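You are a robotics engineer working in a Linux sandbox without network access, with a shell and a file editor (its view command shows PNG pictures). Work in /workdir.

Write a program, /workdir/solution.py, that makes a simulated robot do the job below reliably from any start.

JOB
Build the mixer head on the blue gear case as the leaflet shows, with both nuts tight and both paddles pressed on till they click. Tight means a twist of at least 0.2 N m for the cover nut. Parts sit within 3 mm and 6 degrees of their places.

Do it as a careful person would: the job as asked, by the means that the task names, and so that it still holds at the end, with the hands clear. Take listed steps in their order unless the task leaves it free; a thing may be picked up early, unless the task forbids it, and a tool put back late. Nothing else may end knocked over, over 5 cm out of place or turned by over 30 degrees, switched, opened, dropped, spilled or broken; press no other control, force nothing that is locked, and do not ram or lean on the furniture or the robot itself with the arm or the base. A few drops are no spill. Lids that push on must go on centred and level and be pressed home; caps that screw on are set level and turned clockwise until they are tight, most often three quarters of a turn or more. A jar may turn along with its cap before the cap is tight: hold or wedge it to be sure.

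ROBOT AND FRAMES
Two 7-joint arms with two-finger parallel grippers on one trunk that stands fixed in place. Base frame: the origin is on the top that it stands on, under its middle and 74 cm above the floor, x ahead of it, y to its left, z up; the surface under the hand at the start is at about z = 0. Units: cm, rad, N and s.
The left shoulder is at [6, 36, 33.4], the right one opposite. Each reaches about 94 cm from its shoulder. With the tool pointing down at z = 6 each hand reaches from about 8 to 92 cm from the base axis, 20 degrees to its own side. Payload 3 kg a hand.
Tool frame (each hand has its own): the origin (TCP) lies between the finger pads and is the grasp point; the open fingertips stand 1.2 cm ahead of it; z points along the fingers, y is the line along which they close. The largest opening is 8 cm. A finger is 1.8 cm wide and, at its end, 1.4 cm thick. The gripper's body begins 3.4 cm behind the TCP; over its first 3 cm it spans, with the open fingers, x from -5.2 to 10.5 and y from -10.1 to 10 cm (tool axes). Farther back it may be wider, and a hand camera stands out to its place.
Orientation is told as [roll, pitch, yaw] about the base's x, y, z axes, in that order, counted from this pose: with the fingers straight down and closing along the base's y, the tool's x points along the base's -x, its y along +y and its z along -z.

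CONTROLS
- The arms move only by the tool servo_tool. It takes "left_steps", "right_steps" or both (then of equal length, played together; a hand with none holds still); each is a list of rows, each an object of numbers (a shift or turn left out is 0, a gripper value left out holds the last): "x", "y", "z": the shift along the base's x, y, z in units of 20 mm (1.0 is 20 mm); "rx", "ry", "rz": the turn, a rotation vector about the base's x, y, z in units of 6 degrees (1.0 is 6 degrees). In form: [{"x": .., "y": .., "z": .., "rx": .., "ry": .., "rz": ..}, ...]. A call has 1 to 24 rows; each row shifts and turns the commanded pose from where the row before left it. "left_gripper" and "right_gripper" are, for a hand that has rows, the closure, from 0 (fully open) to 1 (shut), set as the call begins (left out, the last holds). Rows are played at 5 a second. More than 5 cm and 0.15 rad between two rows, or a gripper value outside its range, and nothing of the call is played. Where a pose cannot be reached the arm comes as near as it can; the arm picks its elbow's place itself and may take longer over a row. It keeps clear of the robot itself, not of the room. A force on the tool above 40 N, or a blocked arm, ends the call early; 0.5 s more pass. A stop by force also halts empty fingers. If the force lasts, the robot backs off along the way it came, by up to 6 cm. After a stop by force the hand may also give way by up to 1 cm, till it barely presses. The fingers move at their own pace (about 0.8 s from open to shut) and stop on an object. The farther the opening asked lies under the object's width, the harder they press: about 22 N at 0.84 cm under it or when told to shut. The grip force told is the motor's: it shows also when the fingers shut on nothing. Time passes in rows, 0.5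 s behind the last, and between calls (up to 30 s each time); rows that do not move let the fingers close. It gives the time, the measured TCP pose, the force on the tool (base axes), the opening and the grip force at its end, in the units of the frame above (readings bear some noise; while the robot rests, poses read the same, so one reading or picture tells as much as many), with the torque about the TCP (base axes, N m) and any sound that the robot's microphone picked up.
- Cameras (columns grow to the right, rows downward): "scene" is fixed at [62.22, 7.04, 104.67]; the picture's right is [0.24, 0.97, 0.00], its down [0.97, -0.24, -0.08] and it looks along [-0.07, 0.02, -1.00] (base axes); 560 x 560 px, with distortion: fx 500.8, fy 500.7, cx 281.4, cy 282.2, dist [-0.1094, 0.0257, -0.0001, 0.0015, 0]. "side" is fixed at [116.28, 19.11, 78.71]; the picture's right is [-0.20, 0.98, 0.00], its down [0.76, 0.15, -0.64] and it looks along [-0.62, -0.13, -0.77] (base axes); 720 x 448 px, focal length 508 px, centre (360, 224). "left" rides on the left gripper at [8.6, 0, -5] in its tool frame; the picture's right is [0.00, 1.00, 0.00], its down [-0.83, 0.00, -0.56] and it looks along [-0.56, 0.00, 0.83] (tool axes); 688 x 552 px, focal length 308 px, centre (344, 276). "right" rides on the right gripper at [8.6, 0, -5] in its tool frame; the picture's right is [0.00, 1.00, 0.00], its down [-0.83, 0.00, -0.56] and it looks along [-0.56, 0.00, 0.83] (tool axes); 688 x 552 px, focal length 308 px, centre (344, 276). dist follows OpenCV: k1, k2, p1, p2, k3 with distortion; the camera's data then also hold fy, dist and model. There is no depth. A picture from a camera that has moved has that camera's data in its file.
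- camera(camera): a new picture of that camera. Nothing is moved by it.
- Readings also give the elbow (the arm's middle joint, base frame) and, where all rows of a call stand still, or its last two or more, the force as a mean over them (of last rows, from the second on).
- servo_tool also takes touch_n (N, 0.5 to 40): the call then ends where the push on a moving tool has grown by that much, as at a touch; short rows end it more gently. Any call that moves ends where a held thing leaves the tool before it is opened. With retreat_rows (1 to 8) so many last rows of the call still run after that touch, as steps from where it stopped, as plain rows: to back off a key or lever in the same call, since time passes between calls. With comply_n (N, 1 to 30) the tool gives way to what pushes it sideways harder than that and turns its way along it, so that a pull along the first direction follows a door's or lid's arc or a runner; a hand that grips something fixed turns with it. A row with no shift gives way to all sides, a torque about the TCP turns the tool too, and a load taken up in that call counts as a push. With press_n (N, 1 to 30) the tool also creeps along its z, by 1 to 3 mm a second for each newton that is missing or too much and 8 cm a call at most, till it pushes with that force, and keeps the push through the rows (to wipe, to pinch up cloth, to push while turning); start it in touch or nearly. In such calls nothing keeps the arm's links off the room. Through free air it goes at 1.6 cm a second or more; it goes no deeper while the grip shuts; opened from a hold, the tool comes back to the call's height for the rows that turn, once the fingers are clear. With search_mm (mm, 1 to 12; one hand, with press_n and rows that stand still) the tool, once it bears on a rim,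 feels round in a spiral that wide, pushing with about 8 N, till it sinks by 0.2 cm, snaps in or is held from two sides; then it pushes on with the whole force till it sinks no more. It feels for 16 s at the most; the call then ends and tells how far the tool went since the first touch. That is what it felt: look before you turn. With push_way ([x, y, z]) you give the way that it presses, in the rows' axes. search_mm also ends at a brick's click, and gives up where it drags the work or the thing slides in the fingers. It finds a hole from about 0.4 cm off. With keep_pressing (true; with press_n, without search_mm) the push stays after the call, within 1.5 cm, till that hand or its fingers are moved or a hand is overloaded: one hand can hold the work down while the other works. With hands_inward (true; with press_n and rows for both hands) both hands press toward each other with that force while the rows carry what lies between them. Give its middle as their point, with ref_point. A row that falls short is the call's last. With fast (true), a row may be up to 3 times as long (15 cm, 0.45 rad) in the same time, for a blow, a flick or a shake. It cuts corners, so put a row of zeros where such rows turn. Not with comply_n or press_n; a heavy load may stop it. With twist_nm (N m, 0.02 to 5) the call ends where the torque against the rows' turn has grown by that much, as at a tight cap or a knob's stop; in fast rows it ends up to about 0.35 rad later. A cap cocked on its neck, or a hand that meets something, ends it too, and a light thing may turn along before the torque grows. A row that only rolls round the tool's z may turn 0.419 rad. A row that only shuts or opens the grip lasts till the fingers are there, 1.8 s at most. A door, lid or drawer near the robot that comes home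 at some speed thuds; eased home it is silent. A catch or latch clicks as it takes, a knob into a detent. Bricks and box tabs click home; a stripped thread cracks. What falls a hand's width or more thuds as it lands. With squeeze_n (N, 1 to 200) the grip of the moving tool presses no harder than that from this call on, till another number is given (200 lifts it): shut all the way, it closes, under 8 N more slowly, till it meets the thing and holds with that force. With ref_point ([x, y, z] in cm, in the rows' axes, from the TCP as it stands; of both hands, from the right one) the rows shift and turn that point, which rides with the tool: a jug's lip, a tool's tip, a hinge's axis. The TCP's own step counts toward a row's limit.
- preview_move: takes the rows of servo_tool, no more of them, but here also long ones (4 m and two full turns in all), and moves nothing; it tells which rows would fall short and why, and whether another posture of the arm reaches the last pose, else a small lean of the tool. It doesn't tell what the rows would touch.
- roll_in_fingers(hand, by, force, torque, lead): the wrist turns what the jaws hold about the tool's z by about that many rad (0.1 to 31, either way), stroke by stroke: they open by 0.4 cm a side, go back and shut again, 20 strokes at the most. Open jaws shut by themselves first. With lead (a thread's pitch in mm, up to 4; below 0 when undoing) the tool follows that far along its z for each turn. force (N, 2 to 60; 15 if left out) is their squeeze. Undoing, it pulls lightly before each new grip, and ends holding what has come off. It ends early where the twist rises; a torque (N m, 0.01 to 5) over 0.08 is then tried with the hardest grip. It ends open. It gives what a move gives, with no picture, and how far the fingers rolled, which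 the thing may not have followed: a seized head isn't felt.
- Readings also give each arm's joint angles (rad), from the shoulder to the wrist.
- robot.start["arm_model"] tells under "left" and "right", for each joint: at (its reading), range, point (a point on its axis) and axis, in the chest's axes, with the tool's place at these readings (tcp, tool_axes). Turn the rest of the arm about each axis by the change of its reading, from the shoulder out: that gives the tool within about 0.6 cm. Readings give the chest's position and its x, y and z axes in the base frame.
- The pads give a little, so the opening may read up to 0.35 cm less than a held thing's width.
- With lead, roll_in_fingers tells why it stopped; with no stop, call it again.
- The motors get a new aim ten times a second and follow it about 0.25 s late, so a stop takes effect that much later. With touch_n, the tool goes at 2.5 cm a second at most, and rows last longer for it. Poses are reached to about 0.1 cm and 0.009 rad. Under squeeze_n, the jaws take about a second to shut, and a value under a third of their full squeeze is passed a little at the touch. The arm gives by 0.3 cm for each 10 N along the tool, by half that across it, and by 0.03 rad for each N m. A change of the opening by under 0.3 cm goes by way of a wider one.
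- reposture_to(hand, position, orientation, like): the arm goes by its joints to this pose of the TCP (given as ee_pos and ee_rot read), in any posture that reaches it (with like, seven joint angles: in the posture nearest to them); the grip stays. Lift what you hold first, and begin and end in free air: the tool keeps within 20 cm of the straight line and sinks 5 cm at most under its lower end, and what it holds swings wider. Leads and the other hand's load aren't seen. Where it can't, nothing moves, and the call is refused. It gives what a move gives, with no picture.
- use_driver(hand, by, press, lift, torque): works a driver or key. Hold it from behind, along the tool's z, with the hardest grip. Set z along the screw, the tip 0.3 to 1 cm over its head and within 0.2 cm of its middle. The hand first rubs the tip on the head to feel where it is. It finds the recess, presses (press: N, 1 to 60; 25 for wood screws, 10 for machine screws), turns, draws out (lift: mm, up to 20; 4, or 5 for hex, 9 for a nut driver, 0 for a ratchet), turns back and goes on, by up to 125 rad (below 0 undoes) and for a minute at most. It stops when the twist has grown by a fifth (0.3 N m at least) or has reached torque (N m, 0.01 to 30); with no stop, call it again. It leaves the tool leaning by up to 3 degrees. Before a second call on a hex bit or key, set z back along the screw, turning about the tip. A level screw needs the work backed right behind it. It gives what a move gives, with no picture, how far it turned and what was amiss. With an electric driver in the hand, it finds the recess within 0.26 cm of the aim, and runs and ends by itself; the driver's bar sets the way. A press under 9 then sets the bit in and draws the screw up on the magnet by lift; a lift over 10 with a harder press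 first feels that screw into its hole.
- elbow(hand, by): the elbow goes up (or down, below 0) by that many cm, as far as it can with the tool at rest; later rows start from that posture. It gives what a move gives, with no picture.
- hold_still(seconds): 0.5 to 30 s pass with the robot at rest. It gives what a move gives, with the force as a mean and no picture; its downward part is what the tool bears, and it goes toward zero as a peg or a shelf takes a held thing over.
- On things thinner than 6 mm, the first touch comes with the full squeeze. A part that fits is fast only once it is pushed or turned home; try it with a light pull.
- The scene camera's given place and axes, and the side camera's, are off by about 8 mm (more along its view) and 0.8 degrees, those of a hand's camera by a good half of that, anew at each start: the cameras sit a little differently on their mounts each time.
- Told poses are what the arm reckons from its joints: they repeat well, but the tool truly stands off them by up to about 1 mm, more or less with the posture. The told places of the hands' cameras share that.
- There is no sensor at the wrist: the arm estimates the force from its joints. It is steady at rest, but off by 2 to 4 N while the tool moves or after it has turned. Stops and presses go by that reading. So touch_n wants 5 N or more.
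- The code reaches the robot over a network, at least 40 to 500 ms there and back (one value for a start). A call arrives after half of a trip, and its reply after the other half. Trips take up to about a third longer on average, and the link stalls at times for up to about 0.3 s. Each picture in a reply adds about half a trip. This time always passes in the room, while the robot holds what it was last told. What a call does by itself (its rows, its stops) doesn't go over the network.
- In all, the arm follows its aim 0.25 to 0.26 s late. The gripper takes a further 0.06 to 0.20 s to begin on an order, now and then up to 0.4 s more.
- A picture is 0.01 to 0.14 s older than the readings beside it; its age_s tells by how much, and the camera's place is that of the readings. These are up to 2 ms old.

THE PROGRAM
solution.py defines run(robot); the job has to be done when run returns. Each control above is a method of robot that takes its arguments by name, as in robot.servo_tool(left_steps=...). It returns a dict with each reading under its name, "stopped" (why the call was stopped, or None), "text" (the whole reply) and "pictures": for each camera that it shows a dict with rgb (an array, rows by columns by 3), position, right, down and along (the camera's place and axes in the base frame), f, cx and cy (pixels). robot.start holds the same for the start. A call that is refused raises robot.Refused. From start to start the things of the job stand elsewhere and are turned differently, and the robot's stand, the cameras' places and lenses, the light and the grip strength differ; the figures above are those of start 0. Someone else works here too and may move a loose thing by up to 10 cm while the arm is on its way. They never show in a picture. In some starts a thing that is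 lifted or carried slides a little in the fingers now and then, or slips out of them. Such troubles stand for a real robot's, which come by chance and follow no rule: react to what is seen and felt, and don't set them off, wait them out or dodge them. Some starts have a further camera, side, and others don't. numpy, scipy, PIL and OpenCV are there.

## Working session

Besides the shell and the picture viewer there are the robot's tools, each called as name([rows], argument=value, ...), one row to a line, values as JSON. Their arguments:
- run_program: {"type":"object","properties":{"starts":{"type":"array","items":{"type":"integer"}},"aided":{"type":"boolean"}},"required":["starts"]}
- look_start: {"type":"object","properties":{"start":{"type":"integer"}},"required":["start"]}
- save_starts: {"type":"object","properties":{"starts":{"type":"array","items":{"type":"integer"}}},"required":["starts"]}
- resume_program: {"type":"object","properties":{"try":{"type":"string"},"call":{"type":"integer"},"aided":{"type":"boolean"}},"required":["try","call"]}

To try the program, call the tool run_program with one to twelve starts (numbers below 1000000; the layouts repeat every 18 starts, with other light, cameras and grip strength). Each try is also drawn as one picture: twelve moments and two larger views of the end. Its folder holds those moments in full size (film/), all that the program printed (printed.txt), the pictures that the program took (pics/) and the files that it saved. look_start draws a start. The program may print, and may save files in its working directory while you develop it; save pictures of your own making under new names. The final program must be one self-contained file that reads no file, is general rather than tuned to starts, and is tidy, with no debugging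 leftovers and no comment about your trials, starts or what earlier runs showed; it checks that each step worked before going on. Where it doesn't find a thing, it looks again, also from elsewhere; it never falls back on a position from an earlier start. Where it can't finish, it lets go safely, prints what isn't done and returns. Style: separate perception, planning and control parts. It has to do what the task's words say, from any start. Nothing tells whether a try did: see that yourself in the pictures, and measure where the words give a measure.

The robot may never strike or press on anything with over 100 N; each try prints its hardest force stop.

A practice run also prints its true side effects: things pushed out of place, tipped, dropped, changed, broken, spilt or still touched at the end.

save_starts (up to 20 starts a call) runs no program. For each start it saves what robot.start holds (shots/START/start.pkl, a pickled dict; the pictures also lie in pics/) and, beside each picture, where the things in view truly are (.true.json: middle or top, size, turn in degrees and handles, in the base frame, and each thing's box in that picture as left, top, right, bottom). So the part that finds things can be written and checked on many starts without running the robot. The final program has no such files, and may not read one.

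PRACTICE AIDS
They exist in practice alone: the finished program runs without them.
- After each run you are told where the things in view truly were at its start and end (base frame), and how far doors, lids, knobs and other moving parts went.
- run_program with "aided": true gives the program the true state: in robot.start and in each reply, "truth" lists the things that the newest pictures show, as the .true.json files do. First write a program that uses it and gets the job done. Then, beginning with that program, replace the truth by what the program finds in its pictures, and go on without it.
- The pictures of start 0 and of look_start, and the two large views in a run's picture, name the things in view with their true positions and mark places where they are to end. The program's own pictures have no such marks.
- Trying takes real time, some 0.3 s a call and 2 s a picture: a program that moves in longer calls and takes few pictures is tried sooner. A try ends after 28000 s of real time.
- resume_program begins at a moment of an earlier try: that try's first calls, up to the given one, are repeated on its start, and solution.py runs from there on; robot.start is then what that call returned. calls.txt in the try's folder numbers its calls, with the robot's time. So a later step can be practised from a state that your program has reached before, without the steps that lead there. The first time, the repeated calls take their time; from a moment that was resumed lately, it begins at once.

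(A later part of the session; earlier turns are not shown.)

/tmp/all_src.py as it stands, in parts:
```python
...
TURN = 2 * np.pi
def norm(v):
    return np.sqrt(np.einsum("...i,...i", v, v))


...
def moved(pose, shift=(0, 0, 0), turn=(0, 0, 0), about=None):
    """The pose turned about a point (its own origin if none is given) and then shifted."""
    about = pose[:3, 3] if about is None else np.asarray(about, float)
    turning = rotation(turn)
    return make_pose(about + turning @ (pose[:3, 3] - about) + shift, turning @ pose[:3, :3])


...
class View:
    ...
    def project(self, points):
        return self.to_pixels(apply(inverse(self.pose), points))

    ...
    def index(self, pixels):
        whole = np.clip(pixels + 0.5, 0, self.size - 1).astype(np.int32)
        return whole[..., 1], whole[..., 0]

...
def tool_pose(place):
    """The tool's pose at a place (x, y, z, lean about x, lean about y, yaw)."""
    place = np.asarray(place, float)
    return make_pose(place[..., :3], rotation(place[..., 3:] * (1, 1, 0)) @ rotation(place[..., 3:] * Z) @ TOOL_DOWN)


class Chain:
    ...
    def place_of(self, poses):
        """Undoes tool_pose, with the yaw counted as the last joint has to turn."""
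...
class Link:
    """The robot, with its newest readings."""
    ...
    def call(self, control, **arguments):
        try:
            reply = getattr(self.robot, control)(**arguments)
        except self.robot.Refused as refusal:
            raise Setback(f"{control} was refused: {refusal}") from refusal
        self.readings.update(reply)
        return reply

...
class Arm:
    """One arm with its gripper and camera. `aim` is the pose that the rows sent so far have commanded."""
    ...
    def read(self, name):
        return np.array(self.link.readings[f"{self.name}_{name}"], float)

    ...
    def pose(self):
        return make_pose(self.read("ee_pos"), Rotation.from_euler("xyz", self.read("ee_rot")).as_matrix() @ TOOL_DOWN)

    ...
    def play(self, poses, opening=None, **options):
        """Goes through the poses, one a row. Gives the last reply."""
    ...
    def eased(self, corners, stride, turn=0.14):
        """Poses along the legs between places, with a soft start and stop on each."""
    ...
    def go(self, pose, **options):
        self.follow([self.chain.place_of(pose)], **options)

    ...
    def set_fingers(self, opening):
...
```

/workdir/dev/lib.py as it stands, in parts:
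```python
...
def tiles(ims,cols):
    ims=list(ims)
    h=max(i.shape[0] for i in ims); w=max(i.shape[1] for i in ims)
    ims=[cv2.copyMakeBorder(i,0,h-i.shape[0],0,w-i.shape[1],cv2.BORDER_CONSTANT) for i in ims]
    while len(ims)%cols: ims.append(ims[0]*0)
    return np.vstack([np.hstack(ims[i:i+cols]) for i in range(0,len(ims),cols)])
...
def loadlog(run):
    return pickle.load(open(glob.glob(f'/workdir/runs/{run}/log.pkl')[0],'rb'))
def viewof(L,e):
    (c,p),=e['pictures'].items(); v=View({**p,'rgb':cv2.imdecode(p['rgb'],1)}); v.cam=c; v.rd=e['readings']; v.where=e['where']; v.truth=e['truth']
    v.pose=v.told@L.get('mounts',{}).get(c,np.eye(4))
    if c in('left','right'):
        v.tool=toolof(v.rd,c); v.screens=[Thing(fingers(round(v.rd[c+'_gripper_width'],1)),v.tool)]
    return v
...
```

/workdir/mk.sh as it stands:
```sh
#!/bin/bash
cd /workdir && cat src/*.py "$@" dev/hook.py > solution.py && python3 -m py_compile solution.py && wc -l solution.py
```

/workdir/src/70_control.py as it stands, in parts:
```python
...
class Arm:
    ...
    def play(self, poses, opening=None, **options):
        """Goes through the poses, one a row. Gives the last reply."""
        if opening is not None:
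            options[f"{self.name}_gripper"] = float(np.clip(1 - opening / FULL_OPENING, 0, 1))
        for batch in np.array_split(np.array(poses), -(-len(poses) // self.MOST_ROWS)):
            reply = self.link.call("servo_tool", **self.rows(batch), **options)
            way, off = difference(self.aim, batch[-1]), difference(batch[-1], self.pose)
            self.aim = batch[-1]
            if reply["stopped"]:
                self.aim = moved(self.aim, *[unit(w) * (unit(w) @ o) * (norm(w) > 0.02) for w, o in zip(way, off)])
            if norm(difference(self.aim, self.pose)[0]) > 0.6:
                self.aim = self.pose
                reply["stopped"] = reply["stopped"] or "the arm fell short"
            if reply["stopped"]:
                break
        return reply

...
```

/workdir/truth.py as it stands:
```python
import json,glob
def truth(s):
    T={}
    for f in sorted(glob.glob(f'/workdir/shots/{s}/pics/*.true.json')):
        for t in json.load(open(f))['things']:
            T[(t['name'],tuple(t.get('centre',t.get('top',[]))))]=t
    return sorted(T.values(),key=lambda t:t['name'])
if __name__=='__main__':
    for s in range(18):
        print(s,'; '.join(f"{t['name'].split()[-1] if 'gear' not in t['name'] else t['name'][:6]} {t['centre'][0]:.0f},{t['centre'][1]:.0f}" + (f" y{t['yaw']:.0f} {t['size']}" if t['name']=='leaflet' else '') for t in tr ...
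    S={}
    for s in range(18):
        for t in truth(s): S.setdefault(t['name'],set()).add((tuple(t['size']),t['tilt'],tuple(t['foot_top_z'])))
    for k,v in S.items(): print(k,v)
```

```bash
cd /workdir && cat > dev/e8.py <<'EOF'


def run(robot):
    link = Link(robot)
    arm = min([Arm(link, n) for n in ("left", "right")], key=lambda a: a.pose[2, 3])
    home = tool_pose([51.0, -2.42, 7.75, 0, 0, TURN / 4])
    def angle():
        T = link.call("camera", camera=arm.name)["truth"]
        n = [t for t in T if t["name"] == "cover nut"]; key = [k for k in n[0] if "mid" in k or "cent" in k][0]
        n = min(n, key=lambda t: norm(np.array(t[key])[:2] - arm.pose[:2, 3]))
        return [v for k, v in n.items() if "turn" in k or "yaw" in k][0]
    def turn(by, rate, about=None, **k):
        s = arm.aim
        r = arm.play([moved(s, turn=-rate * (i + 1) * Z, about=about) for i in range(round(by / rate))], **k)
    def report(tag, a=True):
        print("RES", tag, a and angle(), arm.read("mean force") @ home[:3, :3], arm.read("moment")[2], arm.opening, arm.read("grip_force"),
              (arm.pose - home)[:3, 3] @ home[:3, :3], (arm.aim - home)[:3, 3] @ home[:3, :3])
    def step(x, y): return arm.play([moved(arm.aim, home[:3, :2] @ (x, y))] * 4)["stopped"]
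    arm.set_fingers(0); turn(-0.4, -0.1); arm.set_fingers(2.85); arm.go(home)
    arm.set_fingers(0); step(0, 0); report("grip")
    for i in range(8):
        if step(0, 0.15): break
        report("side", i == 7)
    arm.go(home); arm.set_fingers(2.85); arm.go(moved(home, 3 * Z)); arm.play([arm.aim] * 6, 8)
    at = moved(home, home[:3, :2] @ (0.2, 2.6)); arm.go(moved(at, 3 * Z)); arm.go(at, stride=1); step(0, 0); report("beside")
    for i in range(14):
        step(0, 0.15); report("push", False)
        if norm(arm.read("mean force")) > 24: break
    way = np.sign(np.cross(-Z, -home[:3, 1]) @ home[:3, 0])
    for i in range(14):
        s = step(0.1 * way, 0); report("swipe")
        if s: break
    print("RES", angle(), " " * 2500)
EOF
./mk.sh dev/e8.py
```

```text
2013 solution.py
```

resume_program(try="010_start9", call=295, aided=true)

```text
start 9: the program ran to its end; ended at 543 s after 15 calls; force stops 0; side effects: none; picture: runs/015_start9/film.png
truly, at the start (base frame, cm): sun gear middle [40.5, 15.8, 1.8], turned 47.0 degrees; bronze bush middle [35.1, -6.4, 0.8], turned 144.0 degrees; planet gear middle [36.0, -0.6, 2.8], turned -93.0 degrees; shaft seal middle [50.6, 13.5, 0.5], turned -145.0 degrees; bronze bush middle [20.7, -11.9, 0.8], turned 86.0 degrees; planet gear middle [35.5, -13.3, 2.8], turned 72.0 degrees; shaft seal middle [57.3, -10.4, 0.5], turned 118.0 degrees; sealing ring middle [16.7, 11.5, 0.4], turned 90.0 degrees; gear cover middle [68.5, 4.3, 1.1], turned -178.0 degrees; cover nut middle [76.7, -14.4, 0.9], turned 102.0 degrees; mixing paddle middle [86.4, 22.1, 3.6], turned 29.0 degrees; cover nut middle [48.4, -11.5, 0.9], turned -105.0 degrees; mixing paddle middle [65.1, -6.7, 3.6], turned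 -179.0 degrees; leaflet middle [47.7, 32.3, 13.3], turned -2.0 degrees; paddle holder middle [84.3, 13.0, 1.2], turned -35.0 degrees
truly, at the end (base frame, cm): sun gear middle [51.0, 2.0, 5.1], turned -1.0 degrees; planet gear middle [54.2, 2.0, 6.1], turned -79.0 degrees; shaft seal middle [50.6, 13.5, 0.5], turned -145.0 degrees; planet gear middle [47.9, 2.0, 6.1], turned 102.0 degrees; shaft seal middle [57.3, -10.4, 0.5], turned 118.0 degrees; sealing ring middle [51.0, 2.0, 4.6], turned 66.0 degrees; gear cover middle [51.0, 2.0, 6.1], turned 180.0 degrees; cover nut middle [76.7, -14.4, 0.9], turned 102.0 degrees; mixing paddle middle [86.4, 22.1, 3.6], turned 29.0 degrees; cover nut middle [51.0, -2.4, 6.7], turned -115.0 degrees; mixing paddle middle [65.1, -6.7, 3.6], turned -179.0 degrees; leaflet middle [47.7, 32.3, 13.3], turned -2.0 degrees; paddle holder middle [84.3, 13.0, 1.2], turned -35.0 degrees
RES grip -115.0 [-7.49 -3.18  2.36] 0.06 2.24 20.0 [-0.02 -0.01 -0.01] [-0.01  0.01  0.  ]
RES side False [-6.23 -8.38  5.55] -0.07 2.24 19.6 [-0.02  0.   -0.01] [-0.01  0.16  0.  ]
RES side False [ -4.9  -10.69   4.38] 0.02 2.24 19.7 [-0.02  0.   -0.01] [-0.01  0.31  0.  ]
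RES side False [ -3.54 -14.4    4.37] -0.12 2.24 20.2 [-0.02  0.   -0.01] [-0.01  0.46  0.  ]
RES side False [ -2.3  -19.04   4.83] -0.11 2.24 19.6 [-0.03  0.01 -0.01] [-0.01  0.61  0.  ]
Traceback (most recent call last):
  File "solution.py", line 2004, in run
    try: _run(robot)
         ~~~~^^^^^^^
  File "solution.py", line 1972, in run
    arm.go(home); arm.set_fingers(2.85); arm.go(moved(home, 3 * Z)); arm.play([arm.aim] * 6, 8)
                                         ~~~~~~^^^^^^^^^^^^^^^^^^^^
  File "solution.py", line 1417, in go
    self.follow([self.chain.place_of(pose)], **options)
    ~~~~~~~~~~~^^^^^^^^^^^^^^^^^^^^^^^^^^^^^^^^^^^^^^^^
  File "solution.py", line 1413, in follow
    raise Setback(f"the {self.name} arm was stopped: {reply['stopped']}")
<run_path>.Setback: the left arm was stopped: the arm fell short

calls 15 pics 1 clock 542.9 real 27 in calls 27
```

```bash
cd /workdir && cat runs/015_start9/printed.txt | cut -c1-150
```

```text
RES grip -115.0 [-7.49 -3.18  2.36] 0.06 2.24 20.0 [-0.02 -0.01 -0.01] [-0.01  0.01  0.  ]
RES side False [-6.23 -8.38  5.55] -0.07 2.24 19.6 [-0.02  0.   -0.01] [-0.01  0.16  0.  ]
RES side False [ -4.9  -10.69   4.38] 0.02 2.24 19.7 [-0.02  0.   -0.01] [-0.01  0.31  0.  ]
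RES side False [ -3.54 -14.4    4.37] -0.12 2.24 20.2 [-0.02  0.   -0.01] [-0.01  0.46  0.  ]
RES side False [ -2.3  -19.04   4.83] -0.11 2.24 19.6 [-0.03  0.01 -0.01] [-0.01  0.61  0.  ]
Traceback (most recent call last):
  File "solution.py", line 2004, in run
    try: _run(robot)
         ~~~~^^^^^^^
  File "solution.py", line 1972, in run
    arm.go(home); arm.set_fingers(2.85); arm.go(moved(home, 3 * Z)); arm.play([arm.aim] * 6, 8)
                                         ~~~~~~^^^^^^^^^^^^^^^^^^^^
  File "solution.py", line 1417, in go
    self.follow([self.chain.place_of(pose)], **options)
    ~~~~~~~~~~~^^^^^^^^^^^^^^^^^^^^^^^^^^^^^^^^^^^^^^^^
  File "solution.py", line 1413, in follow
    raise Setback(f"the {self.name} arm was stopped: {reply['stopped']}")
<run_path>.Setback: the left arm was stopped: the arm fell short

calls 15 pics 1 clock 542.9 real 27 in calls 27
```

```bash
cd /workdir && sed -i 's/if norm(difference(self.aim, self.pose)\[0\]) > 0.6:/if norm(difference(self.aim, self.pose)[0]) > 2.0:/' src/70_control.py && ./mk.sh dev/e8.py
```

```text
2013 solution.py
```

resume_program(try="010_start9", call=295, aided=true)

```text
start 9: the program ran to its end; ended at 587 s after 60 calls; force stops 0; side effects: mh nut1 is still touched; picture: runs/016_start9/film.png
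truly, at the start (base frame, cm): sun gear middle [40.5, 15.8, 1.8], turned 47.0 degrees; bronze bush middle [35.1, -6.4, 0.8], turned 144.0 degrees; planet gear middle [36.0, -0.6, 2.8], turned -93.0 degrees; shaft seal middle [50.6, 13.5, 0.5], turned -145.0 degrees; bronze bush middle [20.7, -11.9, 0.8], turned 86.0 degrees; planet gear middle [35.5, -13.3, 2.8], turned 72.0 degrees; shaft seal middle [57.3, -10.4, 0.5], turned 118.0 degrees; sealing ring middle [16.7, 11.5, 0.4], turned 90.0 degrees; gear cover middle [68.5, 4.3, 1.1], turned -178.0 degrees; cover nut middle [76.7, -14.4, 0.9], turned 102.0 degrees; mixing paddle middle [86.4, 22.1, 3.6], turned 29.0 degrees; cover nut middle [48.4, -11.5, 0.9], turned -105.0 degrees; mixing paddle middle [65.1, -6.7, 3.6], turned -179.0 degrees; leaflet middle [47.7, 32.3, 13.3], turned -2.0 degrees; paddle holder middle [84.3, 13.0, 1.2], turned -35.0 degrees
truly, at the end (base frame, cm): sun gear middle [51.0, 2.0, 5.1], turned -1.0 degrees; planet gear middle [54.2, 2.0, 6.1], turned -79.0 degrees; shaft seal middle [50.6, 13.5, 0.5], turned -145.0 degrees; planet gear middle [47.9, 2.0, 6.1], turned 102.0 degrees; shaft seal middle [57.3, -10.4, 0.5], turned 118.0 degrees; sealing ring middle [51.0, 2.0, 4.6], turned 66.0 degrees; gear cover middle [51.0, 2.0, 6.1], turned 180.0 degrees; cover nut middle [76.7, -14.4, 0.9], turned 102.0 degrees; mixing paddle middle [86.4, 22.1, 3.6], turned 29.0 degrees; cover nut middle [51.0, -2.4, 6.7], turned -117.0 degrees; mixing paddle middle [65.1, -6.7, 3.6], turned -179.0 degrees; leaflet middle [47.7, 32.3, 13.3], turned -2.0 degrees; paddle holder middle [84.3, 13.0, 1.2], turned -35.0 degrees
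                                                                                                                                                                                                                                                                                                                                                                                                                                                                                                                                                                                                                                                                                                                                                                                                                                                                                                                                                                                                                                                                                                                                                                                                                                                                                                                                                                                                                                                                                                                                                                                                                                                                                                                                                                                                                                                                                                                                                                                                                                                                                                                                                                                                                                                                                                                                                                                                                                                                                                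                                                  
calls 60 pics 18 clock 586.8 real 91 in calls 91
```

```bash
cd /workdir && cat runs/016_start9/printed.txt | cut -c1-150
```

```text
RES grip -115.0 [-7.81 -1.97  2.63] -0.06 2.24 20.5 [-0.   -0.01  0.02] [-0. -0.  0.]
RES side False [-5.57 -7.89  5.48] -0.06 2.24 20.6 [-0.   -0.01  0.02] [0.   0.15 0.  ]
RES side False [-4.86 -9.24  4.4 ] -0.04 2.24 20.1 [0.   0.   0.02] [0.  0.3 0. ]
RES side False [ -3.53 -12.89   4.25] -0.13 2.24 19.9 [-0.01  0.    0.02] [0.   0.45 0.  ]
RES side False [ -2.21 -17.36   4.97] -0.11 2.24 19.8 [-0.01  0.    0.02] [0.  0.6 0. ]
RES side False [ -1.51 -20.51   5.16] -0.12 2.24 20.1 [-0.01  0.01  0.02] [0.   0.75 0.  ]
RES side False [ -0.2  -25.78   5.86] -0.13 2.26 19.8 [-0.01  0.01  0.02] [0.  0.9 0. ]
RES side False [ -0.08 -29.64   6.71] -0.14 2.26 20.1 [-0.01  0.02  0.02] [0.   1.05 0.  ]
RES side -115.0 [  1.29 -33.61   8.58] -0.16 2.26 19.9 [-0.02  0.02  0.01] [0.  1.2 0. ]
RES beside -115.0 [-6.98 -0.96  3.  ] 0.04 8.0 0.0 [0.19 2.62 0.  ] [0.2  2.61 0.  ]
RES push False [-7.95 -0.06  3.92] -0.1 8.0 0.0 [0.18 2.69 0.  ] [0.2  2.76 0.  ]
RES push False [-6.24 -2.92  4.55] -0.08 8.0 0.1 [0.18 2.82 0.01] [0.2  2.91 0.  ]
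RES push False [-7.11 -7.95  5.44] -0.13 8.0 0.0 [0.18 2.83 0.01] [0.2  3.05 0.  ]
RES push False [ -6.35 -10.55   4.87] -0.15 8.0 0.4 [0.18 2.84 0.01] [0.2 3.2 0. ]
RES push False [ -5.12 -16.55   7.51] -0.22 8.0 0.0 [0.17 2.86 0.02] [0.2  3.35 0.  ]
RES push False [ -4.95 -19.94   8.22] -0.29 8.0 0.8 [0.17 2.86 0.02] [0.2 3.5 0. ]
RES push False [ -2.57 -26.07  10.17] -0.33 8.0 0.1 [0.17 2.87 0.02] [0.2  3.65 0.  ]
RES swipe -115.0 [ -5.09 -25.28   9.85] -0.21 8.0 0.2 [0.18 2.87 0.02] [0.3  3.65 0.  ]
RES swipe -115.0 [ -6.13 -24.94   8.53] -0.16 8.0 0.6 [0.19 2.87 0.03] [0.4  3.65 0.  ]
RES swipe -115.0 [ -9.23 -23.24   8.09] -0.04 8.0 0.1 [0.21 2.87 0.03] [0.5  3.65 0.  ]
RES swipe -115.0 [-13.13 -22.14   7.44] 0.05 8.0 0.9 [0.23 2.86 0.03] [0.6  3.65 0.  ]
RES swipe -115.0 [-15.45 -20.95   6.81] 0.11 8.0 0.4 [0.26 2.86 0.04] [0.7  3.65 0.  ]
RES swipe -115.0 [-14.98 -20.83   6.96] 0.13 8.0 0.2 [0.26 2.86 0.04] [0.8  3.65 0.  ]
RES swipe -115.0 [-17.07 -19.09   6.68] 0.23 8.0 0.4 [0.28 2.86 0.04] [0.9  3.65 0.  ]
RES swipe -116.0 [-17.06 -18.48   5.67] 0.25 8.0 0.1 [0.36 2.85 0.01] [1.   3.65 0.  ]
RES swipe -116.0 [-16.18 -19.34   6.27] 0.21 8.0 0.7 [0.46 2.85 0.01] [1.1  3.65 0.  ]
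RES swipe -116.0 [-17.2  -19.49   6.1 ] 0.2 8.0 0.1 [ 0.55  2.85 -0.03] [1.2  3.65 0.  ]
RES swipe -117.0 [-16.99 -20.28   7.05] 0.13 8.0 0.1 [ 0.64  2.84 -0.03] [1.3  3.65 0.  ]
RES swipe -117.0 [-18.38 -20.37   5.22] 0.17 8.0 0.1 [ 0.72  2.85 -0.05] [1.4  3.65 0.  ]
RES swipe -117.0 [-16.69 -18.43   4.23] 0.08 8.0 0.4 [ 0.91  2.84 -0.04] [1.5  3.65 0.  ]
RES swipe -117.0 [-11.6  -18.06   5.71] -0.11 8.0 0.2 [ 1.34  2.94 -0.11] [1.6  3.65 0.  ]
RES -117.0                                                                                                                                            
calls 60 pics 18 clock 586.8 real 91 in calls 91
```

```bash
cd /workdir && cat > dev/e8.py <<'EOF'


def run(robot):
    link = Link(robot)
    arm = min([Arm(link, n) for n in ("left", "right")], key=lambda a: a.pose[2, 3])
    home = tool_pose([50.96, -2.45, 7.75, 0, 0, 0.8])
    def angle():
        T = link.call("camera", camera=arm.name)["truth"]
        n = [t for t in T if t["name"] == "cover nut"]; key = [k for k in n[0] if "mid" in k or "cent" in k][0]
        n = min(n, key=lambda t: norm(np.array(t[key])[:2] - arm.pose[:2, 3]))
        return [v for k, v in n.items() if "turn" in k or "yaw" in k][0]
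    def turn(by, rate, about=None, **k):
        s = arm.aim
        r = arm.play([moved(s, turn=-rate * (i + 1) * Z, about=about) for i in range(round(by / rate))], **k)
        if r["stopped"]: arm.aim = arm.pose
    def report(tag, a=True):
        print("RES", tag, a and angle(), arm.read("contact_force"), arm.read("moment")[2], arm.opening, arm.read("grip_force"),
              (arm.pose - home)[:3, 3], (arm.aim - home)[:3, 3])
    def to(p):
        if arm.play(arm.eased([arm.place, arm.chain.place_of(p)], 1))["stopped"]: arm.aim = arm.pose
    def undo():
        arm.set_fingers(2.85); to(home); arm.set_fingers(0); turn(-0.6, -0.1); arm.set_fingers(2.85); print("RES   undone", angle()); to(home)
    undo()
    for tilt in (0.08, 0.2):
        arm.set_fingers(0); to(moved(home, turn=tilt * home[:3, 0], about=home[:3, 3] - 0.6 * Z)); report("cocked", False)
        turn(1.0, 0.1, home[:3, 3]); report("cocked %s" % tilt); undo()
    for opening, depth in ((1.3, 0.5), (1.9, 0.5), (0.5, 0.5), (1.3, 0.75), (1.9, 0.75), (1.3, 0.95), (1.9, 0.95)):
        to(moved(home, 1.6 * Z)); arm.set_fingers(opening); to(moved(home, 1.1 * Z)); to(moved(home, (1.1 - depth) * Z)); report("pressed", False)
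        turn(1.0, 0.07); report("top %s %s" % (opening, depth)); to(moved(arm.aim, 1.5 * Z)); to(moved(home, 1.6 * Z)); undo()
    print("RES", angle(), " " * 2500)
EOF
./mk.sh dev/e8.py
```

```text
2010 solution.py
```

resume_program(try="010_start9", call=295, aided=true)

```text
start 9: the program ran to its end; ended at 710 s after 135 calls; force stops 0; side effects: none; picture: runs/017_start9/film.png
truly, at the start (base frame, cm): sun gear middle [40.5, 15.8, 1.8], turned 47.0 degrees; bronze bush middle [35.1, -6.4, 0.8], turned 144.0 degrees; planet gear middle [36.0, -0.6, 2.8], turned -93.0 degrees; shaft seal middle [50.6, 13.5, 0.5], turned -145.0 degrees; bronze bush middle [20.7, -11.9, 0.8], turned 86.0 degrees; planet gear middle [35.5, -13.3, 2.8], turned 72.0 degrees; shaft seal middle [57.3, -10.4, 0.5], turned 118.0 degrees; sealing ring middle [16.7, 11.5, 0.4], turned 90.0 degrees; gear cover middle [68.5, 4.3, 1.1], turned -178.0 degrees; cover nut middle [76.7, -14.4, 0.9], turned 102.0 degrees; mixing paddle middle [86.4, 22.1, 3.6], turned 29.0 degrees; cover nut middle [48.4, -11.5, 0.9], turned -105.0 degrees; mixing paddle middle [65.1, -6.7, 3.6], turned -179.0 degrees; leaflet middle [47.7, 32.3, 13.3], turned -2.0 degrees; paddle holder middle [84.3, 13.0, 1.2], turned -35.0 degrees
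truly, at the end (base frame, cm): planet gear middle [54.2, 2.0, 6.1], turned -79.0 degrees; shaft seal middle [50.6, 13.5, 0.5], turned -145.0 degrees; planet gear middle [47.9, 2.0, 6.1], turned 102.0 degrees; shaft seal middle [57.3, -10.4, 0.5], turned 118.0 degrees; sealing ring middle [51.0, 2.0, 4.6], turned 66.0 degrees; gear cover middle [51.0, 2.0, 6.1], turned 180.0 degrees; cover nut middle [76.7, -14.4, 0.9], turned 102.0 degrees; mixing paddle middle [86.4, 22.1, 3.6], turned 29.0 degrees; cover nut middle [51.0, -2.4, 6.7], turned -76.0 degrees; mixing paddle middle [65.1, -6.7, 3.6], turned -179.0 degrees; leaflet middle [47.7, 32.3, 13.3], turned -2.0 degrees; paddle holder middle [84.3, 13.0, 1.2], turned -35.0 degrees
                                                                                                                                                                                                                                                                                                                                                                                                                                                                                                                                                                                                                                                                                                                                                                                                                                                                                                                                                                                                                                                                                                                                                                                                                                                                                                                                                                                                                                                                                                                                                                                                                                                                                                                   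                                                                                                                                                                                                                                                                                                                                                                                                                                                                                                                                                                                                                                                                                                                                                                                                                            
calls 135 pics 20 clock 710.2 real 183 in calls 183
```

```bash
cd /workdir && cat runs/017_start9/printed.txt | cut -c1-130
```

```text
RES   undone -89.0
RES cocked False [ 0.5  4.7 -3.7] -0.11 2.3 19.8 [-0.05  0.05  0.03] [-0.03  0.03 -0.  ]
RES cocked 0.08 -116.0 [-1.7  6.8 -3.1] 0.09 2.28 19.9 [-0.01  0.13 -0.02] [ 0.01  0.05 -0.  ]
RES   undone -86.0
RES cocked False [ 2.7  5.6 -3.5] -0.21 2.38 20.1 [-0.12  0.08 -0.02] [-0.09  0.08 -0.01]
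RES cocked 0.2 -114.0 [ 0.4  5.6 -0.3] 0.01 2.36 20.0 [-0.03  0.22 -0.04] [ 0.02  0.12 -0.01]
RES   undone -85.0
RES pressed False [-2.9  8.3  8.1] -0.07 1.34 0.0 [0.   0.05 1.08] [0.  0.  0.6]
RES top 1.3 0.5 -111.0 [-5.8  4.7 10.1] -0.17 1.32 0.1 [-0.05 -0.11  1.09] [0.  0.  0.6]
RES   undone -77.0
RES pressed False [-4.1  8.3  8.5] -0.04 1.96 0.0 [ 0.   -0.01  1.1 ] [0.  0.  0.6]
RES top 1.9 0.5 -108.0 [-4.9  5.  10.5] 0.12 1.94 0.0 [-0.08 -0.16  1.09] [0.  0.  0.6]
RES   undone -73.0
RES pressed False [-3.   8.2  6. ] -0.19 0.42 0.1 [-0.02  0.01  1.11] [0.  0.  0.6]
RES top 0.5 0.5 -108.0 [1.4 1.9 4.9] -0.08 0.44 0.2 [ 0.1  -0.15  1.08] [0.  0.  0.6]
RES   undone -73.0
RES pressed False [-1.4  9.1 10.4] -0.04 1.26 0.0 [ 0.09 -0.04  1.09] [0.   0.   0.35]
RES top 1.3 0.75 -110.0 [-5.4  4.7 12.1] 0.03 1.26 0.0 [-0.08 -0.2   1.07] [0.   0.   0.35]
RES   undone -75.0
RES pressed False [-1.  11.8 11. ] -0.13 1.88 0.0 [0.08 0.02 1.09] [0.   0.   0.35]
RES top 1.9 0.75 -110.0 [-6.6  7.4 13.9] 0.0 1.98 1.0 [-0.1  -0.15  1.07] [0.   0.   0.35]
RES   undone -75.0
RES pressed False [-6.7 12.7 16.5] -0.01 1.28 0.0 [ 0.03 -0.02  1.11] [0.   0.   0.15]
RES top 1.3 0.95 -114.0 [-10.4   5.5  19.3] 0.18 1.34 0.0 [-0.07 -0.22  1.08] [0.   0.   0.15]
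RES   undone -79.0
RES pressed False [-7.8 14.8 18.9] -0.09 1.9 0.0 [-0.03  0.    1.07] [0.   0.   0.15]
RES top 1.9 0.95 -111.0 [-7.5  6.  18.5] -0.01 1.96 0.4 [-0.1  -0.17  1.09] [0.   0.   0.15]
RES   undone -76.0
RES -76.0                                                                                                                         
calls 135 pics 20 clock 710.2 real 183 in calls 183
```

```bash
cd /workdir && cat > /tmp/a.py <<'EOF'
exec(open('/workdir/dev/lib.py').read())
ims=[]
for run,ks in (('017_start9',(0,1,5)),('016_start9',(0,5)),('014_start9',(15,))):
    L=loadlog(run); V=[viewof(L,e) for e in L['log'] if e['pictures']]
    for k in ks:
        v=V[k]; p=v.project(np.array([51,-2.4,7.3])).astype(int)
        im=v.rgb[max(0,p[1]-70):p[1]+70,max(0,p[0]-80):p[0]+80,::-1][::-1,::-1]
        ims.append(cv2.resize((255*(im/255.)**.6).astype(np.uint8),None,fx=3,fy=3,interpolation=cv2.INTER_CUBIC))
cv2.imwrite('v/nut2.png',tiles(ims,3))
EOF
python3 /tmp/a.py
```

```text
(no output)
```

View /workdir/v/nut2.png

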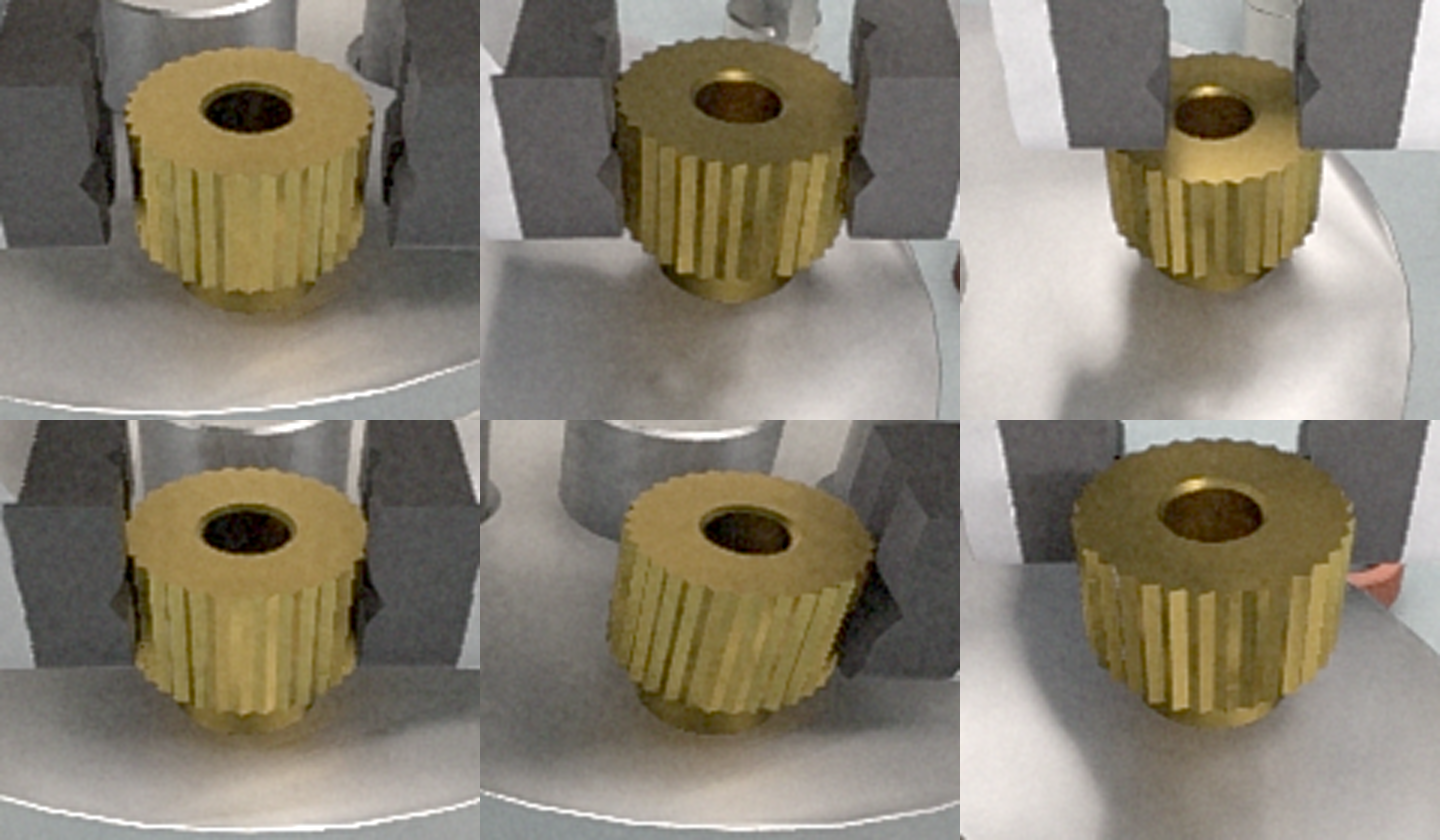

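```bash
cd /workdir && cat > dev/e8.py <<'EOF'


def run(robot):
    link = Link(robot)
    arm = min([Arm(link, n) for n in ("left", "right")], key=lambda a: a.pose[2, 3])
    home = tool_pose([50.96, -2.42, 7.75, 0, 0, 0.8])
    def angle():
        T = link.call("camera", camera=arm.name)["truth"]
        n = [t for t in T if t["name"] == "cover nut"]; key = [k for k in n[0] if "mid" in k or "cent" in k][0]
        n = min(n, key=lambda t: norm(np.array(t[key])[:2] - arm.pose[:2, 3]))
        return [v for k, v in n.items() if "turn" in k or "yaw" in k][0]
    def turn(by, rate, about=None, **k):
        s = arm.aim
        r = arm.play([moved(s, turn=-rate * (i + 1) * Z, about=about) for i in range(round(by / rate))], **k)
        if r["stopped"]: arm.aim = arm.pose
    def report(tag, a=True):
        print("RES", tag, a and angle(), arm.read("contact_force") @ arm.pose[:3, :3], arm.read("moment")[2], arm.opening, arm.read("grip_force"),
              (arm.pose - home)[:3, 3] @ arm.pose[:3, :3])
    def to(p):
        if arm.play(arm.eased([arm.place, arm.chain.place_of(p)], 1))["stopped"]: arm.aim = arm.pose
    def undo():
        arm.set_fingers(2.85); to(home); arm.set_fingers(0); turn(-0.6, -0.1); arm.set_fingers(2.85); print("RES   undone", angle()); to(home)
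    undo()
    for off, push in ((1.35, 0), (-1.35, 0), (1.35, .7), (-1.35, .7), (1.6, .8), (-1.6, .8)):
        start = moved(home, turn=(-2.0 if off < 0 else 1.1) * Z); to(start)
        to(moved(start, off * start[:3, 0])); arm.set_fingers(0); to(moved(arm.aim, -np.sign(off) * push * start[:3, 0])); report("edge", False)
        for k in range(3): turn(0.4, 0.05, home[:3, 3]); report("edge %s %s" % (off, push))
        arm.set_fingers(2.85); to(start); undo()
    for i in range(10):
        arm.set_fingers(0); turn(0.6, 0.03 if i % 2 else 0.1); report("stroke"); arm.set_fingers(2.85); to(home)
    for i in range(2):
        arm.set_fingers(0); link.call("roll_in_fingers", hand=arm.name, by=1.0, force=60, torque=0.6); arm.aim = arm.pose; report("roll"); to(home)
    print("RES", angle(), " " * 2500)
EOF
./mk.sh dev/e8.py
```

```text
2013 solution.py
```

resume_program(try="010_start9", call=295, aided=true)

```text
start 9: the program ran to its end; ended at 843 s after 193 calls; force stops 22, the hardest at 62 N; side effects: none; picture: runs/018_start9/film.png
truly, at the start (base frame, cm): sun gear middle [40.5, 15.8, 1.8], turned 47.0 degrees; bronze bush middle [35.1, -6.4, 0.8], turned 144.0 degrees; planet gear middle [36.0, -0.6, 2.8], turned -93.0 degrees; shaft seal middle [50.6, 13.5, 0.5], turned -145.0 degrees; bronze bush middle [20.7, -11.9, 0.8], turned 86.0 degrees; planet gear middle [35.5, -13.3, 2.8], turned 72.0 degrees; shaft seal middle [57.3, -10.4, 0.5], turned 118.0 degrees; sealing ring middle [16.7, 11.5, 0.4], turned 90.0 degrees; gear cover middle [68.5, 4.3, 1.1], turned -178.0 degrees; cover nut middle [76.7, -14.4, 0.9], turned 102.0 degrees; mixing paddle middle [86.4, 22.1, 3.6], turned 29.0 degrees; cover nut middle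 [48.4, -11.5, 0.9], turned -105.0 degrees; mixing paddle middle [65.1, -6.7, 3.6], turned -179.0 degrees; leaflet middle [47.7, 32.3, 13.3], turned -2.0 degrees; paddle holder middle [84.3, 13.0, 1.2], turned -35.0 degrees
truly, at the end (base frame, cm): planet gear middle [54.2, 2.0, 6.1], turned -83.0 degrees; shaft seal middle [50.6, 13.5, 0.5], turned -145.0 degrees; planet gear middle [47.8, 2.0, 6.1], turned 101.0 degrees; shaft seal middle [57.3, -10.4, 0.5], turned 118.0 degrees; sealing ring middle [51.0, 2.0, 4.6], turned 66.0 degrees; gear cover middle [51.0, 2.0, 6.1], turned -179.0 degrees; cover nut middle [76.7, -14.4, 0.9], turned 102.0 degrees; mixing paddle middle [86.4, 22.1, 3.6], turned 29.0 degrees; cover nut middle [51.0, -2.4, 6.7], turned -140.0 degrees; mixing paddle middle [65.1, -6.7, 3.6], turned -179.0 degrees; leaflet middle [47.7, 30.2, 13.3], turned 0.0 degrees; paddle holder middle [84.3, 13.0, 1.2], turned -35.0 degrees
                                                                                                                                                                                                                                                                                                                                                                                                                                                                                                                                                                                                                                                                                                                                                                                                                                                                                                                                                                                                                                                                                                                                                                                                                                                                                                                                                                                                                                                                                  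                                                                                                                                                                                                                                                                                                                                                                                                                                                                                                                                                                                                                                                                                                                                                                                                                                                                                                                                                                                                                                                             
calls 193 pics 38 clock 842.5 real 389 in calls 389
```

```bash
cd /workdir && cat runs/018_start9/printed.txt | cut -c1-130
```

```text
RES   undone -89.0
RES edge False [ 0.44 -0.38  1.5 ] -0.03 1.96 20.0 [ 1.41 -0.09 -0.04]
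   #13 STOP stopped in row 8 (left hand): the held thing left the tool; the commanded pose is now the measured one []
RES edge 1.35 0 -104.0 [-1.5   0.02  0.8 ] -0.12 0.0 15.6 [ 1.99  0.05 -0.12]
   #15 STOP stopped in row 8 (left hand): the arm was blocked (forearm on something outside); the commanded pose is now the measur
RES edge 1.35 0 -103.0 [1.29 0.52 2.02] 0.07 0.0 15.3 [ 1.95 -0.04 -0.33]
   #17 STOP stopped in row 2 (left hand): the arm was blocked (forearm on something outside); the commanded pose is now the measur
RES edge 1.35 0 -103.0 [-0.07  1.13  0.99] -0.04 0.0 15.6 [ 1.97 -0.14 -0.45]
   #20 STOP None ['left hand out of reach, approached as far as the arm can: row 2 (row 2: joint 7 at its end (1 is at the shoulde
   #21 STOP None ['left hand out of reach, approached as far as the arm can: row 1 (row 1: joint 7 at its end (1 is at the shoulde
   #23 STOP None ['left hand out of reach, approached as far as the arm can: row 2 (row 2: joint 7 at its end (1 is at the shoulde
RES   undone -103.0
   #28 STOP stopped in row 6 (left hand): the force on the tool passed its limit at 50 N (the readings are from after the stop); t
   #29 STOP stopped in row 6 (left hand): the force on the tool passed its limit at 41 N (the readings are from after the stop); t
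   #30 STOP stopped in row 10 (left hand): the force on the tool passed its limit at 45 N (the readings are from after the stop); 
RES edge False [ 1.56 -1.86 -0.02] 0.16 0.0 14.7 [ 2.02  2.   -0.48]
RES edge -1.35 0 -98.0 [-0.24 -0.99  1.76] 0.1 0.0 14.2 [ 2.05  2.11 -0.47]
RES edge -1.35 0 -98.0 [ 0.3   0.26 -0.78] 0.05 0.0 14.1 [ 2.    2.14 -0.5 ]
RES edge -1.35 0 -98.0 [ 1.11 -0.37  0.23] 0.0 0.0 14.5 [ 2.07  2.15 -0.5 ]
   #40 STOP stopped in row 7 (left hand): the force on the tool passed its limit at 43 N (the readings are from after the stop); t
   #42 STOP stopped in row 8 (left hand): the force on the tool passed its limit at 47 N (the readings are from after the stop); t
RES   undone -67.0
RES edge False [ 23.2  -10.93   1.98] -0.19 2.0 19.6 [ 1.33 -0.1  -0.04]
RES edge 1.35 0.7 -123.0 [  6.27 -10.6   -0.11] 0.13 2.24 20.2 [ 0.88 -0.07 -0.05]
   #56 STOP None ['left hand out of reach, approached as far as the arm can: row 8 (row 8: joint 7 at its end (1 is at the shoulde
RES edge 1.35 0.7 -123.0 [-3.67 -7.44  0.99] 0.05 2.24 20.0 [ 0.61 -0.04 -0.06]
RES edge 1.35 0.7 -123.0 [-2.32 -7.6   1.36] 0.0 2.24 19.3 [ 0.61 -0.03 -0.07]
   #61 STOP None ['left hand out of reach, approached as far as the arm can: row 2 (row 2: joint 7 at its end (1 is at the shoulde
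   #62 STOP None ['left hand out of reach, approached as far as the arm can: row 1 (row 1: joint 7 at its end (1 is at the shoulde
   #67 STOP stopped in row 6 (left hand): the force on the tool passed its limit at 40 N (the readings are from after the stop); t
RES   undone -123.0
RES edge False [-26.71   7.1    4.38] -0.01 1.96 20.0 [-1.37  0.11  0.08]
RES edge -1.35 0.7 -123.0 [-9.57  4.59  0.11] -0.03 2.24 19.2 [-0.95  0.08  0.04]
RES edge -1.35 0.7 -123.0 [ 0.73 -2.52 -0.6 ] 0.21 2.24 20.3 [-0.62  0.05  0.04]
RES edge -1.35 0.7 -123.0 [-11.89   1.61  -0.34] 0.18 2.16 19.9 [-1.05  0.01  0.02]
RES   undone -123.0
RES edge False [36.35 -4.38  8.39] 0.08 0.0 13.8 [ 1.99  0.   -0.02]
   #95 STOP stopped in row 2 (left hand): the force on the tool passed its limit at 42 N (the readings are from after the stop); t
RES edge 1.6 0.8 -122.0 [0.43 0.4  3.21] 0.01 0.0 13.8 [ 2.03  0.   -0.  ]
RES edge 1.6 0.8 -122.0 [-1.8  -2.05  1.08] 0.05 0.0 13.6 [ 2.01  0.03 -0.  ]
   #99 STOP None ['left hand out of reach, approached as far as the arm can: row 8 (row 8: joint 7 at its end (1 is at the shoulde
RES edge 1.6 0.8 -122.0 [-1.71  1.31 -0.25] -0.07 0.0 13.9 [ 2.07  0.2  -0.04]
   #102 STOP None ['left hand out of reach, approached as far as the arm can: row 2 (row 2: joint 7 at its end (1 is at the should
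   #103 STOP None ['left hand out of reach, approached as far as the arm can: row 1 (row 1: joint 7 at its end (1 is at the should
   #105 STOP None ['left hand out of reach, approached as far as the arm can: row 2 (row 2: joint 7 at its end (1 is at the should
RES   undone -122.0
   #110 STOP stopped in row 5 (left hand): the force on the tool passed its limit at 48 N (the readings are from after the stop); 
   #111 STOP stopped in row 6 (left hand): the force on the tool passed its limit at 53 N (the readings are from after the stop); 
   #112 STOP stopped in row 7 (left hand): the force on the tool passed its limit at 47 N (the readings are from after the stop); 
RES edge False [1.59 1.39 0.31] 0.08 0.0 15.9 [1.79 2.08 0.05]
RES edge -1.6 0.8 -122.0 [ 0.26 -0.42 -0.31] 0.05 0.0 15.8 [1.8  2.   0.11]
RES edge -1.6 0.8 -122.0 [-0.79 -0.77  0.04] 0.06 0.0 15.9 [1.82 2.04 0.02]
RES edge -1.6 0.8 -122.0 [-1.08  0.95  1.19] 0.06 0.0 15.4 [1.83 1.95 0.08]
   #123 STOP stopped in row 6 (left hand): the force on the tool passed its limit at 52 N (the readings are from after the stop); 
   #125 STOP stopped in row 6 (left hand): the force on the tool passed its limit at 51 N (the readings are from after the stop); 
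RES   undone -122.0
   #131 STOP stopped in row 8 (left hand): the force on the tool passed its limit at 42 N (the readings are from after the stop); 
RES stroke -123.0 [-1.05 -0.66  0.86] 0.09 0.0 14.8 [1.11 3.13 0.16]
   #137 STOP stopped in row 9 (left hand): the force on the tool passed its limit at 44 N (the readings are from after the stop); 
RES stroke -123.0 [-0.9   0.09  0.35] 0.04 0.0 15.7 [2.09 2.75 0.07]
   #142 STOP stopped in row 9 (left hand): the force on the tool passed its limit at 45 N (the readings are from after the stop); 
RES stroke -123.0 [-0.14  0.57  0.01] 0.07 0.0 15.4 [3.38 2.06 0.05]
   #147 STOP stopped in row 9 (left hand): the force on the tool passed its limit at 45 N (the readings are from after the stop); 
RES stroke -123.0 [0.83 1.18 1.67] 0.11 0.0 15.3 [3.22 1.87 0.14]
   #153 STOP stopped in row 10 (left hand): the force on the tool passed its limit at 40 N (the readings are from after the stop);
RES stroke -135.0 [0.6  0.56 3.92] 0.07 0.0 16.2 [2.92 1.94 0.19]
   #159 STOP stopped in row 10 (left hand): the force on the tool passed its limit at 46 N (the readings are from after the stop);
RES stroke -140.0 [ 0.52 -0.17  0.39] 0.05 0.0 15.4 [2.19 3.17 0.02]
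   #164 STOP stopped in row 9 (left hand): the force on the tool passed its limit at 47 N (the readings are from after the stop); 
RES stroke -140.0 [ 2.34 -0.3   1.02] -0.04 0.0 15.4 [ 1.15  4.07 -0.06]
   #169 STOP stopped in row 9 (left hand): the force on the tool passed its limit at 55 N (the readings are from after the stop); 
RES stroke -140.0 [2.04 1.26 2.82] 0.09 0.0 14.5 [-0.5   4.   -0.19]
   #174 STOP stopped in row 8 (left hand): the force on the tool passed its limit at 54 N (the readings are from after the stop); 
RES stroke -140.0 [2.39 2.11 2.29] 0.03 0.0 16.0 [-1.29  3.93 -0.16]
   #179 STOP stopped in row 8 (left hand): the force on the tool passed its limit at 62 N (the readings are from after the stop); 
RES stroke -140.0 [3.33 2.98 2.37] 0.01 0.0 16.3 [-1.94  3.57 -0.22]
RES roll -140.0 [-1.41 -1.99  5.79] 0.17 3.42 0.0 [-0.01 -0.13  0.18]
RES roll -140.0 [-0.86 -1.55  5.  ] -0.07 3.42 0.1 [-0.16 -0.14 -0.14]
RES -140.0                                                                                                                        
calls 193 pics 38 clock 842.5 real 389 in calls 389
```

```bash
cd /workdir && python3 - <<'EOF'
s=open('dev/e8.py').read()
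s=s[:s.index("    undo()\n    for off")]+'''    undo()
    for i in range(8):
        arm.set_fingers(0); turn(0.6, 0.03 if i % 2 else 0.1); report("stroke"); arm.set_fingers(2.85); to(home)
    for i in range(3):
        arm.set_fingers(0); s = arm.aim
        arm.play([moved(s, turn=-(0.04 * k + 0.03 * (k % 2)) * Z) for k in range(1, 25)]); report("jerks"); arm.set_fingers(2.85); to(home)
    for i in range(2):
        arm.set_fingers(0); link.call("roll_in_fingers", hand=arm.name, by=1.0, force=60, torque=0.6); arm.aim = arm.pose; report("roll"); to(home)
    for dy in (0.5, -0.5, 0.9, -0.9):
        arm.set_fingers(0); to(moved(home, dy * home[:3, 1])); turn(0.6, 0.05, home[:3, 3]); report("side %s" % dy)
        to(moved(home, turn=-0.6 * Z)); arm.set_fingers(2.85); to(home)
    print("RES", angle(), " " * 2500)
'''
open('dev/e8.py','w').write(s)
EOF
./mk.sh dev/e8.py
```

```text
2014 solution.py
```

resume_program(try="010_start9", call=295, aided=true)

```text
start 9: the program ran to its end; ended at 686 s after 99 calls; force stops 0; side effects: none; picture: runs/019_start9/film.png
truly, at the start (base frame, cm): sun gear middle [40.5, 15.8, 1.8], turned 47.0 degrees; bronze bush middle [35.1, -6.4, 0.8], turned 144.0 degrees; planet gear middle [36.0, -0.6, 2.8], turned -93.0 degrees; shaft seal middle [50.6, 13.5, 0.5], turned -145.0 degrees; bronze bush middle [20.7, -11.9, 0.8], turned 86.0 degrees; planet gear middle [35.5, -13.3, 2.8], turned 72.0 degrees; shaft seal middle [57.3, -10.4, 0.5], turned 118.0 degrees; sealing ring middle [16.7, 11.5, 0.4], turned 90.0 degrees; gear cover middle [68.5, 4.3, 1.1], turned -178.0 degrees; cover nut middle [76.7, -14.4, 0.9], turned 102.0 degrees; mixing paddle middle [86.4, 22.1, 3.6], turned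 29.0 degrees; cover nut middle [48.4, -11.5, 0.9], turned -105.0 degrees; mixing paddle middle [65.1, -6.7, 3.6], turned -179.0 degrees; leaflet middle [47.7, 32.3, 13.3], turned -2.0 degrees; paddle holder middle [84.3, 13.0, 1.2], turned -35.0 degrees
truly, at the end (base frame, cm): planet gear middle [54.2, 2.0, 6.1], turned -79.0 degrees; shaft seal middle [50.6, 13.5, 0.5], turned -145.0 degrees; planet gear middle [47.9, 2.0, 6.1], turned 102.0 degrees; shaft seal middle [57.3, -10.4, 0.5], turned 118.0 degrees; sealing ring middle [51.0, 2.0, 4.6], turned 66.0 degrees; gear cover middle [51.0, 2.0, 6.1], turned 180.0 degrees; cover nut middle [76.7, -14.4, 0.9], turned 102.0 degrees; mixing paddle middle [86.4, 22.1, 3.6], turned 29.0 degrees; cover nut middle [51.0, -2.4, 6.7], turned -124.0 degrees; mixing paddle middle [65.1, -6.7, 3.6], turned -179.0 degrees; leaflet middle [47.7, 32.3, 13.3], turned -2.0 degrees; paddle holder middle [84.3, 13.0, 1.2], turned -35.0 degrees
                                                                                                                                                                                                                                                                                                                                                                                                                                                                                                                                                                                                                                                                                                                                                                                                                                                                                                                                                                                                                                                                                                                                                                                                                                                                                                                                                                                                                                                   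                                                                                                                                                                                                                                                                                                                                                                                                                                                                                                                                                                                                                                                                                                                                                                                                                                                                                                                                                                                                                                                                                             
calls 99 pics 19 clock 686.0 real 239 in calls 239
```

```bash
cd /workdir && cat runs/019_start9/printed.txt | cut -c1-130
```

```text
RES   undone -89.0
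RES stroke -113.0 [-1.09  4.37  3.7 ] -0.04 2.26 20.0 [0.05 0.02 0.03]
RES stroke -117.0 [-0.55  6.21  1.2 ] 0.01 2.26 19.8 [-0.02  0.02 -0.07]
RES stroke -118.0 [-1.2   5.98  1.91] -0.03 2.26 19.8 [-0.01  0.02  0.02]
RES stroke -119.0 [-1.34  5.14  1.5 ] 0.02 2.26 20.2 [ 0.03  0.03 -0.01]
RES stroke -119.0 [-2.02  5.    2.8 ] 0.13 2.28 19.8 [ 0.03  0.02 -0.03]
RES stroke -120.0 [-0.86  4.82  1.4 ] 0.13 2.26 20.3 [-0.03  0.03 -0.01]
RES stroke -120.0 [-1.5   3.98  3.8 ] -0.13 2.28 19.9 [-0.    0.02  0.03]
RES stroke -121.0 [-1.65  6.09  1.61] 0.0 2.28 20.1 [-0.    0.02  0.01]
RES jerks -122.0 [1.39 6.66 1.01] 0.13 2.24 19.7 [-0.01  0.05 -0.07]
RES jerks -122.0 [2.48 7.8  2.31] 0.02 2.24 19.7 [ 0.02  0.05 -0.01]
RES jerks -123.0 [3.58 6.01 1.42] 0.03 2.24 20.0 [-0.06  0.03  0.02]
RES roll -123.0 [ 1.52 -0.52  1.1 ] 0.0 3.44 0.2 [ 0.03 -0.19 -0.06]
RES roll -123.0 [-1.62  0.13  2.79] -0.13 3.42 0.0 [-0.13 -0.18  0.02]
RES side 0.5 -124.0 [-10.84 -13.73   4.05] -0.15 2.28 19.8 [-0.23  0.05 -0.17]
RES side -0.5 -124.0 [-0.94 10.    4.07] 0.12 2.28 20.2 [-0.08  0.01  0.09]
RES side 0.9 -124.0 [-10.71 -23.25   6.12] 0.18 2.28 20.6 [-0.3   0.04 -0.29]
RES side -0.9 -124.0 [ 7.22 24.54 -1.43] 0.37 2.28 20.0 [ 0.15 -0.01  0.14]
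RES -124.0                                                                                                                        
calls 99 pics 19 clock 686.0 real 239 in calls 239
```

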